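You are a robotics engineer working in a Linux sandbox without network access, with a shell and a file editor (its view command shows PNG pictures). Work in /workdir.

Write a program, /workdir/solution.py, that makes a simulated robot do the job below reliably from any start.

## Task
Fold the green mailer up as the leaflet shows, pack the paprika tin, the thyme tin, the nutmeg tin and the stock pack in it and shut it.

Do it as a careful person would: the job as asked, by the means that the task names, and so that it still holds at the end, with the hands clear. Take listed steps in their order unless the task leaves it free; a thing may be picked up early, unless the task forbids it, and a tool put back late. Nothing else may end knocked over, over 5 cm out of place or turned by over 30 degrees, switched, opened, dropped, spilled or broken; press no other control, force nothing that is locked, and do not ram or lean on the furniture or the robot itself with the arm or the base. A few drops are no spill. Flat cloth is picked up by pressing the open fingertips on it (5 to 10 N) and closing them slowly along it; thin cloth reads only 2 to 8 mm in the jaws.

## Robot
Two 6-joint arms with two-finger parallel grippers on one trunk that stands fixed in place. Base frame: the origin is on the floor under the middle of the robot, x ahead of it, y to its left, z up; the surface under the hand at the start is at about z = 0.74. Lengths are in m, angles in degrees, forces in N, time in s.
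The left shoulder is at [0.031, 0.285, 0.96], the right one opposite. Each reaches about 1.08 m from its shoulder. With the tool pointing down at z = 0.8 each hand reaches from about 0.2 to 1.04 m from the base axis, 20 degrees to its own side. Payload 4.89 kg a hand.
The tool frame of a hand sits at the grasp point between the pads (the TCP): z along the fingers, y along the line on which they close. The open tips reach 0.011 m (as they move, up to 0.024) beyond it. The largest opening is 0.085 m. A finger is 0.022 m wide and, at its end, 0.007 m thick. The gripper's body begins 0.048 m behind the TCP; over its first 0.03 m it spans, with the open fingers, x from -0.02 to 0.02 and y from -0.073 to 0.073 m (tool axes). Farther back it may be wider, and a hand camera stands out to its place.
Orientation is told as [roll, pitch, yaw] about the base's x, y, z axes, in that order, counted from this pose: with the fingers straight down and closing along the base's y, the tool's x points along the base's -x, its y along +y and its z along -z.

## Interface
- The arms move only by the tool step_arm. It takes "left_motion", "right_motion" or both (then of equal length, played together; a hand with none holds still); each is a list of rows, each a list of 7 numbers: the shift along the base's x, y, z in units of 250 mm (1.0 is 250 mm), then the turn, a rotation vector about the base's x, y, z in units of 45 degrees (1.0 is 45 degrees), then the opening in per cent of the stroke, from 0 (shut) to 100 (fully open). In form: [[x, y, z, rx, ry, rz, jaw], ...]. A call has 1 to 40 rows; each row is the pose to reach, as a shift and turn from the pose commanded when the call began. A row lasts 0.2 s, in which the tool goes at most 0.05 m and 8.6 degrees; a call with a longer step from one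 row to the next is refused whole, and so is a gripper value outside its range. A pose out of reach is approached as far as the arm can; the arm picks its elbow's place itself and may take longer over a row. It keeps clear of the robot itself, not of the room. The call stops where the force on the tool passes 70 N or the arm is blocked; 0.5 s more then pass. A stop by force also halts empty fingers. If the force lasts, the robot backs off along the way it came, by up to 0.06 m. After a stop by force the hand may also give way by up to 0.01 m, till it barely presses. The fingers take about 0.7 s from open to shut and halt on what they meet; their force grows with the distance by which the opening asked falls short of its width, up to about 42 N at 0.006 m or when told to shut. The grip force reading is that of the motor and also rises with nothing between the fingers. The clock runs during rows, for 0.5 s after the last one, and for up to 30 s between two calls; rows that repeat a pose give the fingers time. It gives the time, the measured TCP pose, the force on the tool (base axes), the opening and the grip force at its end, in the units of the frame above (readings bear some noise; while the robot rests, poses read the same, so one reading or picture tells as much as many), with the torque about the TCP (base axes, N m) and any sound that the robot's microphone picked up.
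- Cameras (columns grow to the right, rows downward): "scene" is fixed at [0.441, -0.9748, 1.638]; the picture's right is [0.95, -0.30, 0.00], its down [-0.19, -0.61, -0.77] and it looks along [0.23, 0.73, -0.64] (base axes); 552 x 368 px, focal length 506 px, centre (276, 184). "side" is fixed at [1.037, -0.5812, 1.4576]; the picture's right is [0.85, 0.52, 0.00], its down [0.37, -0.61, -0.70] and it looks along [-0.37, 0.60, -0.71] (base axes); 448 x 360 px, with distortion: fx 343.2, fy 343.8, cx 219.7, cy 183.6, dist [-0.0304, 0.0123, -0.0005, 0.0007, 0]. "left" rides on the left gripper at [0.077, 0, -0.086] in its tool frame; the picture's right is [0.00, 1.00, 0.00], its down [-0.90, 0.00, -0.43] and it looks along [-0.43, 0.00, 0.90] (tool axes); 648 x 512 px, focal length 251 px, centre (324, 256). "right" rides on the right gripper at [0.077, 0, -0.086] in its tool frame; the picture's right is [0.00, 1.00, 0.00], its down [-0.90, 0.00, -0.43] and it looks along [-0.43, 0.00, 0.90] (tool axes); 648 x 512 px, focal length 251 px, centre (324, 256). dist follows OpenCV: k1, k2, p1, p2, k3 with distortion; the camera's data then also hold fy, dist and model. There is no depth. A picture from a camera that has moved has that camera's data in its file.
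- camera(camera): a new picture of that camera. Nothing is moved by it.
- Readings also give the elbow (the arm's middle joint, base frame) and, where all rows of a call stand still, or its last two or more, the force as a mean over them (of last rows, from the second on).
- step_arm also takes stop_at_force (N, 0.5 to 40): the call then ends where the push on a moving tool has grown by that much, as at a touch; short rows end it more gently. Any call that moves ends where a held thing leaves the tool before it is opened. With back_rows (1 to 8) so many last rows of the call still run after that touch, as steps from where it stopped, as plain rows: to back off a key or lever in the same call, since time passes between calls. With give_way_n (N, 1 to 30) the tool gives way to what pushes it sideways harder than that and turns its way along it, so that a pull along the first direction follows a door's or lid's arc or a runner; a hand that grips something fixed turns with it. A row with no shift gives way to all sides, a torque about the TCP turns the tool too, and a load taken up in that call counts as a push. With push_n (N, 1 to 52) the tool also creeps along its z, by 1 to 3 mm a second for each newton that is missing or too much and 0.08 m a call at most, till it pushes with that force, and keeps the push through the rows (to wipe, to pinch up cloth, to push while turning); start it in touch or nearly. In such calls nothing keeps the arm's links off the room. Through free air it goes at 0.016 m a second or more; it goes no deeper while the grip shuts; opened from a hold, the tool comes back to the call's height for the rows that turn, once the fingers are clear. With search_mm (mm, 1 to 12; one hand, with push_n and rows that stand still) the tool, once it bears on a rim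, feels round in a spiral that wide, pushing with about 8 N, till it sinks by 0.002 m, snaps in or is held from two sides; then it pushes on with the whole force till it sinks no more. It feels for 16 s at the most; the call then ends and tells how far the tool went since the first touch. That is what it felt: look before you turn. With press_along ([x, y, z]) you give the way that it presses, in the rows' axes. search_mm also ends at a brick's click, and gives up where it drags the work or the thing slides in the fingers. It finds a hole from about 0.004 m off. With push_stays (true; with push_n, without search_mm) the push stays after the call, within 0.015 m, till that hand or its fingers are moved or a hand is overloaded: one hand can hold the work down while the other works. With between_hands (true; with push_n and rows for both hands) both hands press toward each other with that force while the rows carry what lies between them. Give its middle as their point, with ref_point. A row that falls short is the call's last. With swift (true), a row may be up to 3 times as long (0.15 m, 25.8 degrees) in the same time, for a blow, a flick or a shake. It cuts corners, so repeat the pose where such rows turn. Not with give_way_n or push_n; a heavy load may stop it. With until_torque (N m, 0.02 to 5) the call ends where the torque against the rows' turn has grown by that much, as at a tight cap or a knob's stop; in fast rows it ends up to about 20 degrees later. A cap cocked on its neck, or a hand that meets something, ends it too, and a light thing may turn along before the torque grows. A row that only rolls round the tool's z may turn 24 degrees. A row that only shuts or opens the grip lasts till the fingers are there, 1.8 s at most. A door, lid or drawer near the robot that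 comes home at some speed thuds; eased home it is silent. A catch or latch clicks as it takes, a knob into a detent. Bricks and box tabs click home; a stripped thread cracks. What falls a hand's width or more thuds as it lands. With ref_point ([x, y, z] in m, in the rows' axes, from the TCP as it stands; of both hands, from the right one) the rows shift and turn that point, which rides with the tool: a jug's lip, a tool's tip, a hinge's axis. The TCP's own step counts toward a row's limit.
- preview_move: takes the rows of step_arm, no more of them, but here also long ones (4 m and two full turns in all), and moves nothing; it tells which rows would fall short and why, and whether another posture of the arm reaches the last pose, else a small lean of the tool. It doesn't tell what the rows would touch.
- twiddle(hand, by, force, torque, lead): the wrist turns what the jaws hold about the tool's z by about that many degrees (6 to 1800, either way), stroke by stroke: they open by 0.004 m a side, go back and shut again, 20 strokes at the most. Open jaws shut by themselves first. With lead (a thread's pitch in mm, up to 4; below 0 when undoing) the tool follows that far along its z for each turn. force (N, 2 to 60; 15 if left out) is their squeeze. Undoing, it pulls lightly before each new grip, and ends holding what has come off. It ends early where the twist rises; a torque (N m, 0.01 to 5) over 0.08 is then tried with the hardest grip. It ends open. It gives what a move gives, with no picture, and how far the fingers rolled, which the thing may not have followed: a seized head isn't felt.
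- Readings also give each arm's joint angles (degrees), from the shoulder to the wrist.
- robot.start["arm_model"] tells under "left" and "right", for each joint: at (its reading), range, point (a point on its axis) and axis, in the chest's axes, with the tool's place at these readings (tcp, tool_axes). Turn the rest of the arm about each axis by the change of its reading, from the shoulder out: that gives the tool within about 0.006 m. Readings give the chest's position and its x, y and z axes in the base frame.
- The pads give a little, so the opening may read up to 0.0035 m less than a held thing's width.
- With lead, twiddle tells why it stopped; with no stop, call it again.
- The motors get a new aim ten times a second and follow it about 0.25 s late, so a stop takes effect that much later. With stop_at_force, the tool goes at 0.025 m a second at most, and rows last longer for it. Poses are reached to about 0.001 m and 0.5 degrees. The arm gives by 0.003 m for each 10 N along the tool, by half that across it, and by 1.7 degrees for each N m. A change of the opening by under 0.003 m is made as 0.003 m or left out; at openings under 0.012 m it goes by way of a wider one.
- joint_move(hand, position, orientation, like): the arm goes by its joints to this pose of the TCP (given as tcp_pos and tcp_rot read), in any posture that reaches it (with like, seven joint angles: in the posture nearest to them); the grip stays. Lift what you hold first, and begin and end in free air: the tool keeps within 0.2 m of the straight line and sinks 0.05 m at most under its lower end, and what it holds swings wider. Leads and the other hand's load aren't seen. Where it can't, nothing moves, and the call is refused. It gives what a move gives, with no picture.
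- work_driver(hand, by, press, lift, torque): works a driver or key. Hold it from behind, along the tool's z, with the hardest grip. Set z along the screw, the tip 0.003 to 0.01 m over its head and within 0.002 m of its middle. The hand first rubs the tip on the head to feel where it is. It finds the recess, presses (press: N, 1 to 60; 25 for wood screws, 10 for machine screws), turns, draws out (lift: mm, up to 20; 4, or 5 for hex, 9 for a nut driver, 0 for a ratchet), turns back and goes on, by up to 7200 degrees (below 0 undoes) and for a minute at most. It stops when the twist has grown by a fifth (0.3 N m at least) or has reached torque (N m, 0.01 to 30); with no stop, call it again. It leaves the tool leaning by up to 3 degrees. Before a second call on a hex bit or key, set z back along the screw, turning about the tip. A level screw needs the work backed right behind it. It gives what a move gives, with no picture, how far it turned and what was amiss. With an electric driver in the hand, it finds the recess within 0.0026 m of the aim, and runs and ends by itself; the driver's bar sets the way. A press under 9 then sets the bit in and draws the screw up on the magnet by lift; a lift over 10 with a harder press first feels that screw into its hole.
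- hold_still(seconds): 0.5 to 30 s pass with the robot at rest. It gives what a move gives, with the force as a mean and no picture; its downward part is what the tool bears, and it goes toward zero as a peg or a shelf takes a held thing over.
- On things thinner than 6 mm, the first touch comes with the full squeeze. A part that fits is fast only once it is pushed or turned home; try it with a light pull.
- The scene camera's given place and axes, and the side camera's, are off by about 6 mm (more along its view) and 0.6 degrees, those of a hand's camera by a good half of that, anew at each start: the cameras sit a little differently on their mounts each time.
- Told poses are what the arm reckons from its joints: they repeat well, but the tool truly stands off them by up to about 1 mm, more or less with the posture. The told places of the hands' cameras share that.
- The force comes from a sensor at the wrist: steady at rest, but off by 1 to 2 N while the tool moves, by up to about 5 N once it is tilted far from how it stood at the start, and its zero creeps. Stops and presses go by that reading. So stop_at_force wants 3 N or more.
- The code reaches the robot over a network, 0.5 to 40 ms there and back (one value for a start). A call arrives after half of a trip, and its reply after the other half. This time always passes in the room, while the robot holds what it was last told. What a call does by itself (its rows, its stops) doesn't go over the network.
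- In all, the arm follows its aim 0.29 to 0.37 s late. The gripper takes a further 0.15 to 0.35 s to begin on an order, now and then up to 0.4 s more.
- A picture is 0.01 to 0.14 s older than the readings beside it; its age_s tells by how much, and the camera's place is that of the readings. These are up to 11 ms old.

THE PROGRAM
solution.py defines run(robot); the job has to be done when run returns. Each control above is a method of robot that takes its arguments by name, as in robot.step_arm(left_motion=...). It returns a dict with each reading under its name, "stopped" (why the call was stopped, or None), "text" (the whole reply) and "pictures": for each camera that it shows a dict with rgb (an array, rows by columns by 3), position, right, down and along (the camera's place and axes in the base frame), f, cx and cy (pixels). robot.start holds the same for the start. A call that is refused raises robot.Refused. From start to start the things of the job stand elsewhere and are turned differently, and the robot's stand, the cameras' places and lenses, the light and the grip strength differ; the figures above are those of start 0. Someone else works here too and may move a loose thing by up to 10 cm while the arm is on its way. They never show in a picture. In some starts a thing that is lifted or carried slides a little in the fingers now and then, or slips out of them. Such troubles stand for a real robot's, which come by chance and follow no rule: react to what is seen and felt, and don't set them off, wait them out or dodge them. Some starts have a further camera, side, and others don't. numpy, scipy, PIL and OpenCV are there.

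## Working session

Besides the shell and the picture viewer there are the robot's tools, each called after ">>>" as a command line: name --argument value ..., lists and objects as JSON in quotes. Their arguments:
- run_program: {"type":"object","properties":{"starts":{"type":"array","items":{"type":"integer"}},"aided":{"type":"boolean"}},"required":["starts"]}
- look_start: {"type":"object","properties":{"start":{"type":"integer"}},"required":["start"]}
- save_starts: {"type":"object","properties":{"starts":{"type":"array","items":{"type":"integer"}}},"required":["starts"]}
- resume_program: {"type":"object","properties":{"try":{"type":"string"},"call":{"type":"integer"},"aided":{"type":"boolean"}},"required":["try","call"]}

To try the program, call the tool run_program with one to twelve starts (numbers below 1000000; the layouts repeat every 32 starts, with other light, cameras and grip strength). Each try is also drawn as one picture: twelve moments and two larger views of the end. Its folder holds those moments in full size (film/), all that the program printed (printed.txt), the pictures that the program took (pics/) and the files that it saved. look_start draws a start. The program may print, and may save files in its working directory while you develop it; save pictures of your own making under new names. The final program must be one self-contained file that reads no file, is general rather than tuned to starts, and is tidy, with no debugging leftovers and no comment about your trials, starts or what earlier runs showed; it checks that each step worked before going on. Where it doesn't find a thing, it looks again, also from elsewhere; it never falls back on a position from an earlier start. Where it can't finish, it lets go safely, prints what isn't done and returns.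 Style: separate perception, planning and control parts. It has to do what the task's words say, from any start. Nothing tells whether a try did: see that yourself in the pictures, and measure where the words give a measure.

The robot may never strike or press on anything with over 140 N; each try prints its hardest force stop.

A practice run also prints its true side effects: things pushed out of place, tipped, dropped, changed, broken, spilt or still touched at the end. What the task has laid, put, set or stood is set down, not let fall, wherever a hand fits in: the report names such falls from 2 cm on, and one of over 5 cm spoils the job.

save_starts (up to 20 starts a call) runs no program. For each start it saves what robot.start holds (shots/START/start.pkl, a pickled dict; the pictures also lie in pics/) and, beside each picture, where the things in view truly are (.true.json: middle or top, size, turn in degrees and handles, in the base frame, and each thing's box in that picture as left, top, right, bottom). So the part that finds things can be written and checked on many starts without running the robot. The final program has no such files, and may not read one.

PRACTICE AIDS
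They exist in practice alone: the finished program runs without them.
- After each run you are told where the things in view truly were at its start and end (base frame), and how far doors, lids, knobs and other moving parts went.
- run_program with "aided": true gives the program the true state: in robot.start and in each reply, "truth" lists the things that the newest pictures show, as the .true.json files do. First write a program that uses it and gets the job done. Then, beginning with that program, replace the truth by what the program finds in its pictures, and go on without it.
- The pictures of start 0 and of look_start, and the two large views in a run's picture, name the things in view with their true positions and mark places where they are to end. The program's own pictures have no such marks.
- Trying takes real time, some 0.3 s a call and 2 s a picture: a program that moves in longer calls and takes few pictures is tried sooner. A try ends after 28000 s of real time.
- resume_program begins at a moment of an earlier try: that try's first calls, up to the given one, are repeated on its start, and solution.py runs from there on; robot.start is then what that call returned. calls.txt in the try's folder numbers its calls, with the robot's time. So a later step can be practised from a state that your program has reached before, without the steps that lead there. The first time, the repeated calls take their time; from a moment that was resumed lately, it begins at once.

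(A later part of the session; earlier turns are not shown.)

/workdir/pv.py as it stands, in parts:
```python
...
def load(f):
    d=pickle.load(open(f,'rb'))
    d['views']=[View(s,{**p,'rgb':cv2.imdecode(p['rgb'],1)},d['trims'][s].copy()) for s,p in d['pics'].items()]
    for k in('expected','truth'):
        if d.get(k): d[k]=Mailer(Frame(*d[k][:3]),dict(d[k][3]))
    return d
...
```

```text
truly, parts that move: green mailer left inner wall turns from 90 (shut) to 0 (open) degrees: 0 at the start, -0.1 to 100 on the way, 84.5 at the end; green mailer left front ear turns from 90 (shut) to 0 (open) degrees: -0 at the start, -45.6 to 152.7 on the way, 89.5 at the end; green mailer left wall top turns from 90 (shut) to 0 (open) degrees: 0 at the start, 0 to 99.5 on the way, 94.8 at the end; green mailer left outer wall turns from 90 (shut) to 0 (open) degrees: -0 at the start, -0.1 to 90.4 on the way, 89.5 at the end; green mailer right front ear turns from 90 (shut) to 0 (open) degrees: -0 at the start, -45.6 to 152.1 on the way, 89.5 at the end; green mailer right inner wall turns from 90 (shut) to 0 (open) degrees: 0 at the start, -0.1 to 109 on the way, 88.4 at the end; green mailer right wall top turns from 90 (shut) to 0 (open) degrees: 0 at the start, 0 to 99 on the way, 90.9 at the end; green mailer right outer wall turns from 90 (shut) to 0 (open) degrees: -0 at the start, -0 to 90.5 on the way, 89.5 at the end
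The mailer is folded, packed and shut.

start 447: the program ran to its end; ended at 755 s after 412 calls; force stops 0; side effects: none; picture: runs/067_start447/film.png
truly, at the start (base frame, m): green mailer middle [0.688, -0.057, 0.741], turned -104.0 degrees; paprika tin middle [0.848, 0.23, 0.75], turned -159.0 degrees; green mailer inside top [0.692, -0.058, 0.743], turned -104.0 degrees; thyme tin middle [0.684, 0.354, 0.75], turned -47.0 degrees; nutmeg tin middle [0.745, -0.301, 0.75], turned 89.0 degrees; stock pack middle [0.829, -0.36, 0.749], turned 7.0 degrees; green mailer right inner wall middle [0.641, -0.248, 0.741], turned to 0.0 degrees (shut 90.0, open 0.0); green mailer right wall top middle [0.649, -0.217, 0.741], turned to 0.0 degrees (shut 90.0, open 0.0); green mailer right outer wall middle [0.657, -0.186, 0.741], turned to -0.0 degrees (shut 90.0, open 0.0); green mailer left front ear middle [0.634, 0.086, 0.741], turned to -0.0 degrees (shut 90.0, open 0.0); green mailer right back ear middle [0.742, -0.2, 0.741], turned to 0.0 degrees (shut 90.0, open 0.0); green mailer left inner wall middle [0.735, 0.134, 0.741], turned to 0.0 degrees (shut 90.0, open 0.0); green mailer left wall top middle [0.728, 0.103, 0.741], turned to 0.0 degrees (shut 90.0, open 0.0); green mailer right front ear middle [0.574, -0.159, 0.741], turned to -0.0 degrees (shut 90.0, open 0.0); green mailer left outer wall middle [0.72, 0.072, 0.741], turned to -0.0 degrees (shut 90.0, open 0.0); green mailer right lid wing middle [0.832, -0.209, 0.741], turned to 0.0 degrees (shut 90.0, open 0.0)
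truly, at the end (base frame, m): green mailer middle [0.648, -0.014, 0.741], turned -85.0 degrees; paprika tin middle [0.668, 0.043, 0.753], turned -153.0 degrees; green mailer inside top [0.652, -0.014, 0.743], turned -85.0 degrees; thyme tin middle [0.636, -0.071, 0.753], turned -41.0 degrees; nutmeg tin middle [0.632, -0.002, 0.753], turned 92.0 degrees; stock pack middle [0.684, -0.033, 0.752], turned 95.0 degrees; green mailer right wall top middle [0.656, -0.114, 0.799], turned to 94.5 degrees (shut 90.0, open 0.0); green mailer left wall top middle [0.64, 0.086, 0.799], turned to 93.6 degrees (shut 90.0, open 0.0); green mailer right front ear middle [0.623, -0.117, 0.77], turned to 89.5 degrees (shut 90.0, open 0.0); green mailer right outer wall middle [0.656, -0.117, 0.771], turned to 89.6 degrees (shut 90.0, open 0.0); green mailer left outer wall middle [0.64, 0.089, 0.771], turned to 89.5 degrees (shut 90.0, open 0.0); green mailer right lid wing middle [0.654, -0.105, 0.778], turned to 93.4 degrees (shut 90.0, open 0.0); green mailer right inner wall middle [0.655, -0.11, 0.77], turned to 84.7 degrees (shut 90.0, open 0.0); green mailer left lid wing middle [0.64, 0.076, 0.778], turned to 93.5 degrees (shut 90.0, open 0.0); green mailer left inner wall middle [0.64, 0.082, 0.771], turned to 85.6 degrees (shut 90.0, open 0.0); green mailer left front ear middle [0.607, 0.083, 0.77], turned to 89.5 degrees (shut 90.0, open 0.0)
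truly, parts that move: green mailer right inner wall turns from 90 (shut) to 0 (open) degrees: 0 at the start, 0 to 100.2 on the way, 84.7 at the end; green mailer right wall top turns from 90 (shut) to 0 (open) degrees: 0 at the start, 0 to 99.2 on the way, 94.5 at the end; green mailer right outer wall turns from 90 (shut) to 0 (open) degrees: -0 at the start, -0 to 90.5 on the way, 89.6 at the end; green mailer left front ear turns from 90 (shut) to 0 (open) degrees: -0 at the start, -45.4 to 155.2 on the way, 89.5 at the end; green mailer right back ear turns from 90 (shut) to 0 (open) degrees: 0 at the start, -42.5 to 151.3 on the way, 89.5 at the end; green mailer left inner wall turns from 90 (shut) to 0 (open) degrees: 0 at the start, -0.1 to 109.2 on the way, 85.6 at the end; green mailer left wall top turns from 90 (shut) to 0 (open) degrees: 0 at the start, 0 to 99.6 on the way, 93.6 at the end; green mailer right front ear turns from 90 (shut) to 0 (open) degrees: -0 at the start, -45.4 to 153.9 on the way, 89.5 at the end
The mailer is folded, packed and shut.
```

```bash
cd /workdir
python3 - <<'EOF'
from PIL import Image, ImageDraw
import glob, json, numpy as np
runs=sorted(glob.glob('runs/067_start*'))
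A=Image.new('RGB',(1600,1080)); B=Image.new('RGB',(1600,1080))
for i,d in enumerate(runs):
    L=sorted(glob.glob(d+'/pics/*_left.png')); R=sorted(glob.glob(d+'/pics/*_right.png'))
    im=Image.open(R[-1]).convert('RGB').crop((290,100,540,325)).rotate(180).resize((400,360),Image.BICUBIC).point(lambda v:int(255*(v/255)**0.7))
    ImageDraw.Draw(im).text((5,5),d[-3:],fill=(255,0,0)); A.paste(im,((i%4)*400,(i//4)*360))
    inside=[f for f in R if abs(json.load(open(f[:-3]+'json'))['position'][1])<0.08 and json.load(open(f[:-3]+'json'))['position'][2]>1.0][-1]
    im=Image.open(inside).convert('RGB').crop((190,100,460,343)).rotate(180).resize((400,360),Image.BICUBIC).point(lambda v:int(255*(v/255)**0.7))
    ImageDraw.Draw(im).text((5,5),d[-3:],fill=(255,0,0)); B.paste(im,((i%4)*400,(i//4)*360))
A.save('/tmp/ends.png'); B.save('/tmp/insides.png')
EOF
```

```text
(no output)
```

View /tmp/ends.png

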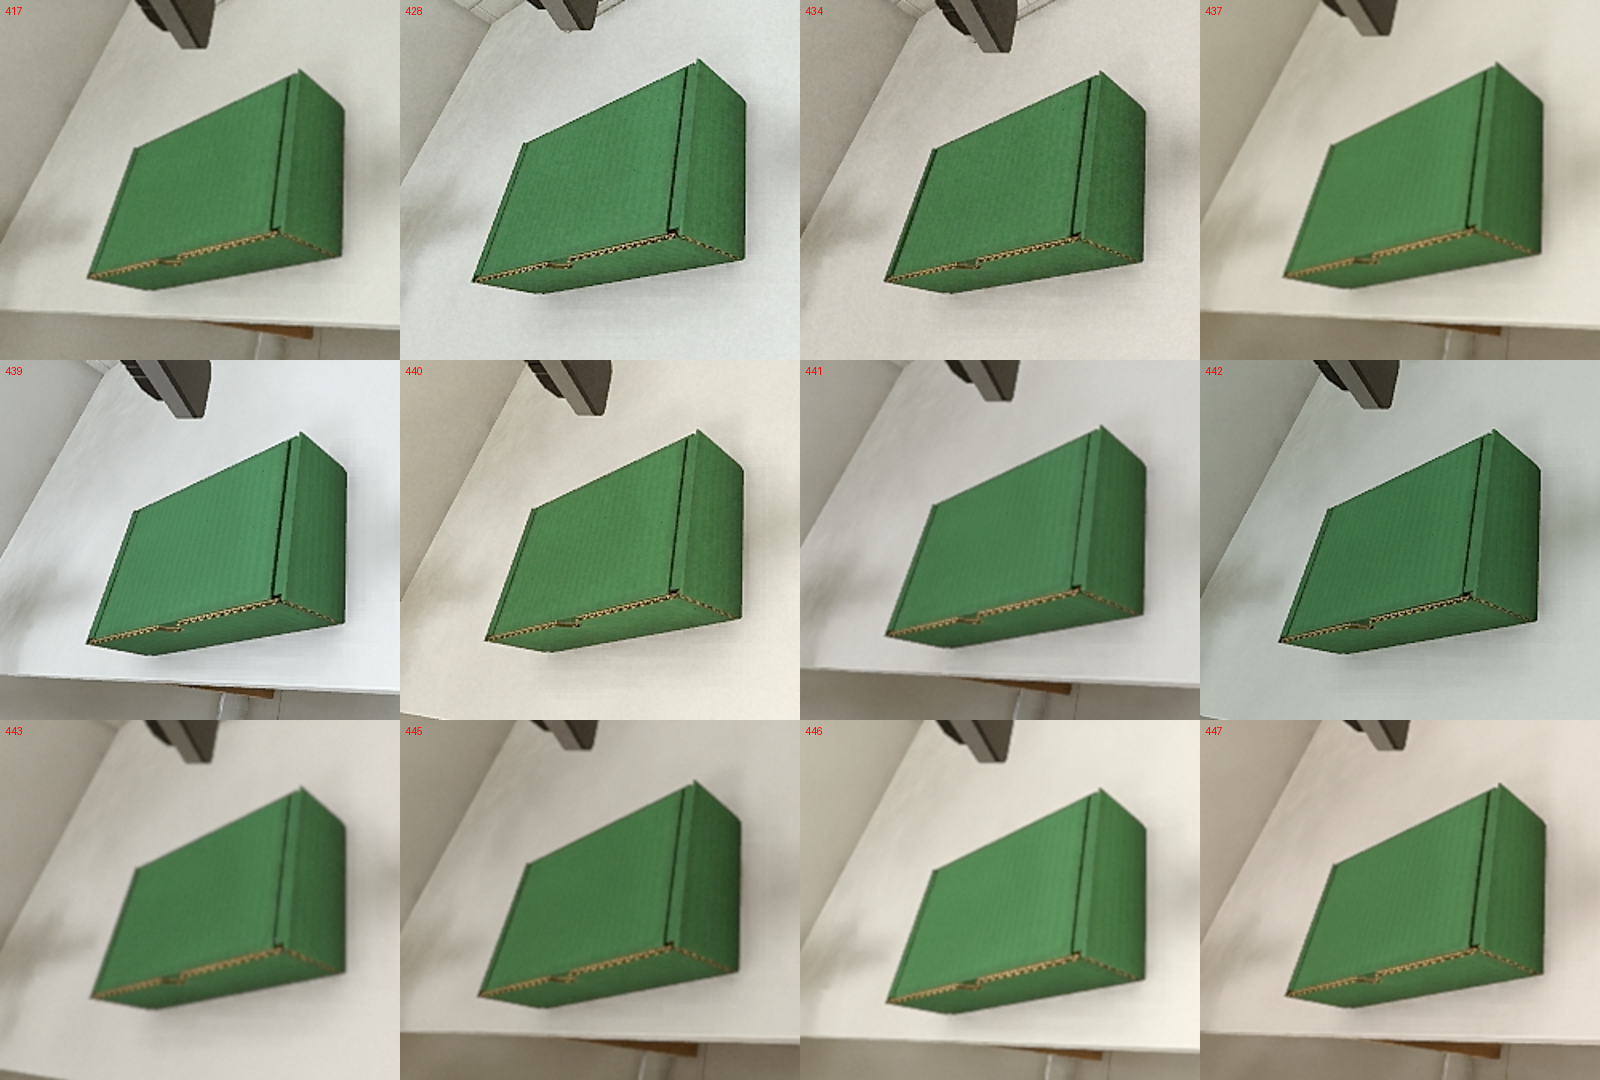

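View /tmp/insides.png

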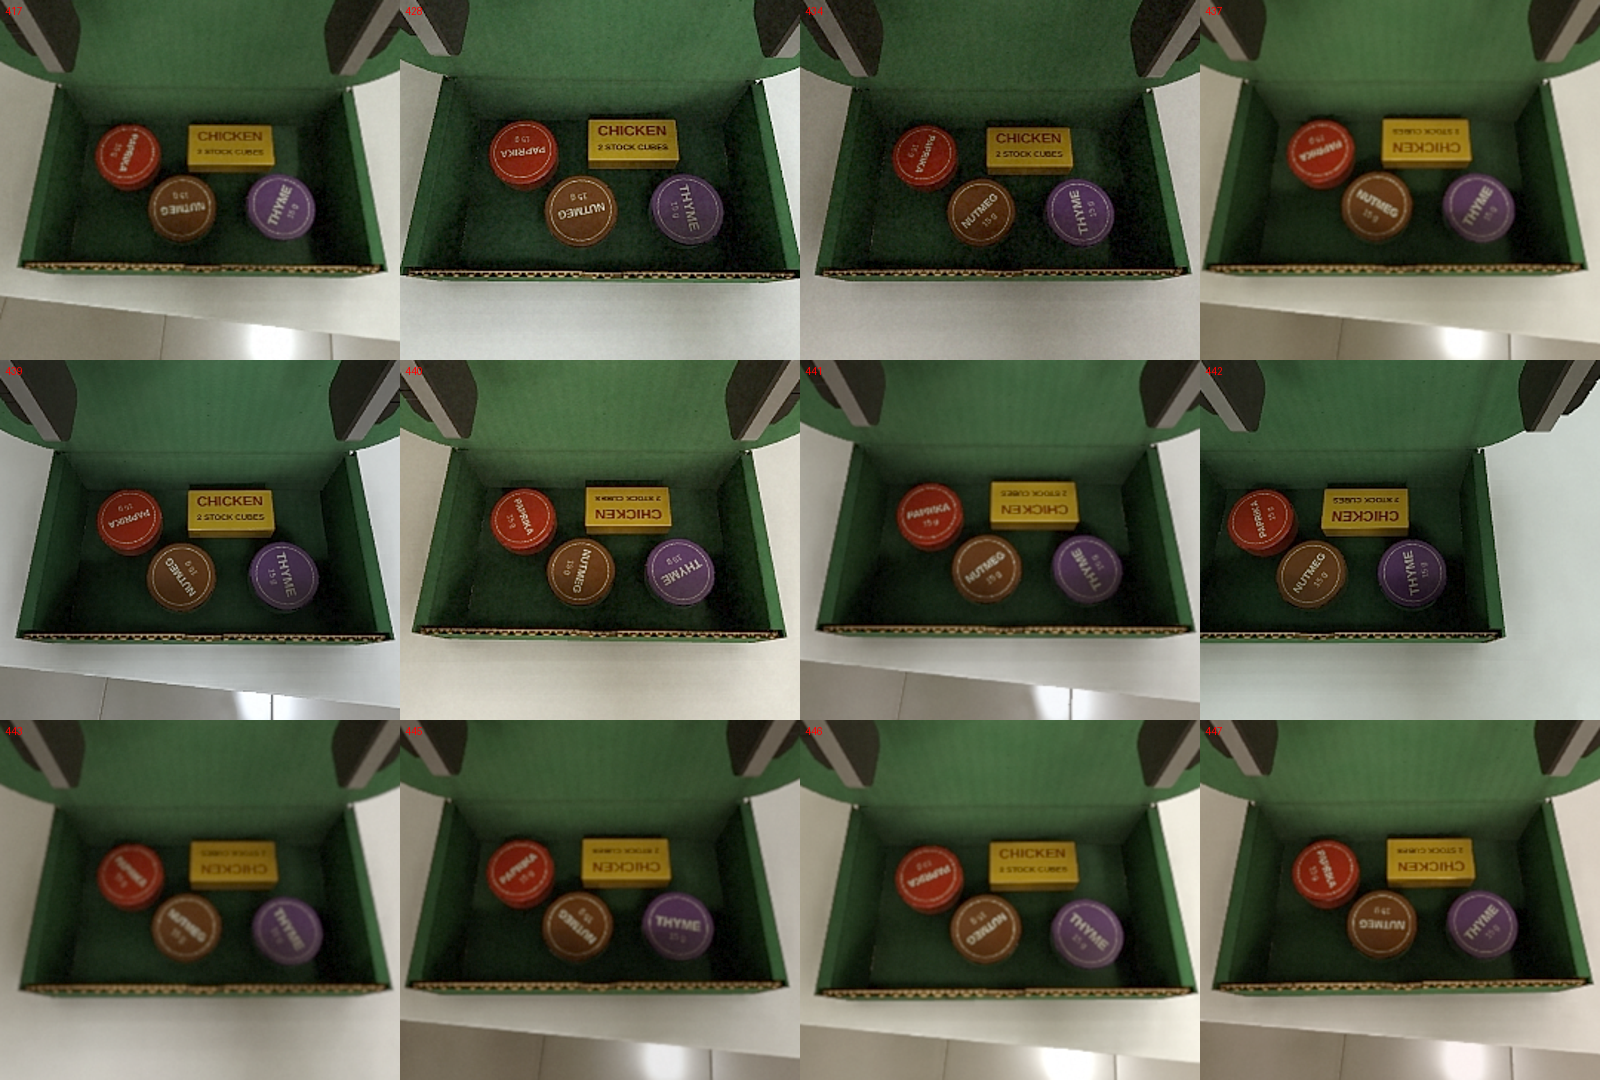

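```bash
cd /workdir; cmp solution.py runs/067_start447/solution.py && echo "same as tested"; grep -nE "^(import|from) " solution.py; grep -niE "open\(|pickle|truth|imwrite|\btrial|\bstart [0-9]|debug|TODO" solution.py; grep -n "print(" solution.py
```

```text
same as tested
7:from contextlib import contextmanager, suppress
8:from dataclasses import dataclass, field, replace
10:import cv2
11:import numpy as np
12:from scipy.optimize import least_squares
13:from scipy.spatial.transform import Rotation
205:    def footprint(self):
207:            return Footprint(self.frame, self.size[:2] / 2)
208:        return Footprint(self.frame, (0, 0), self.size[0] / 2)
1537:            obstacles.append(Footprint(self.mailer.frame, (105, 61), 20))
1589:            print("A thing slipped out of the fingers and is looked for again.")
1749:            print(f"Stopped, as {failure}. Not done: {'; '.join(title for title, _ in steps[number:])}.")
1751:    print("The mailer is folded, packed and shut.")
```

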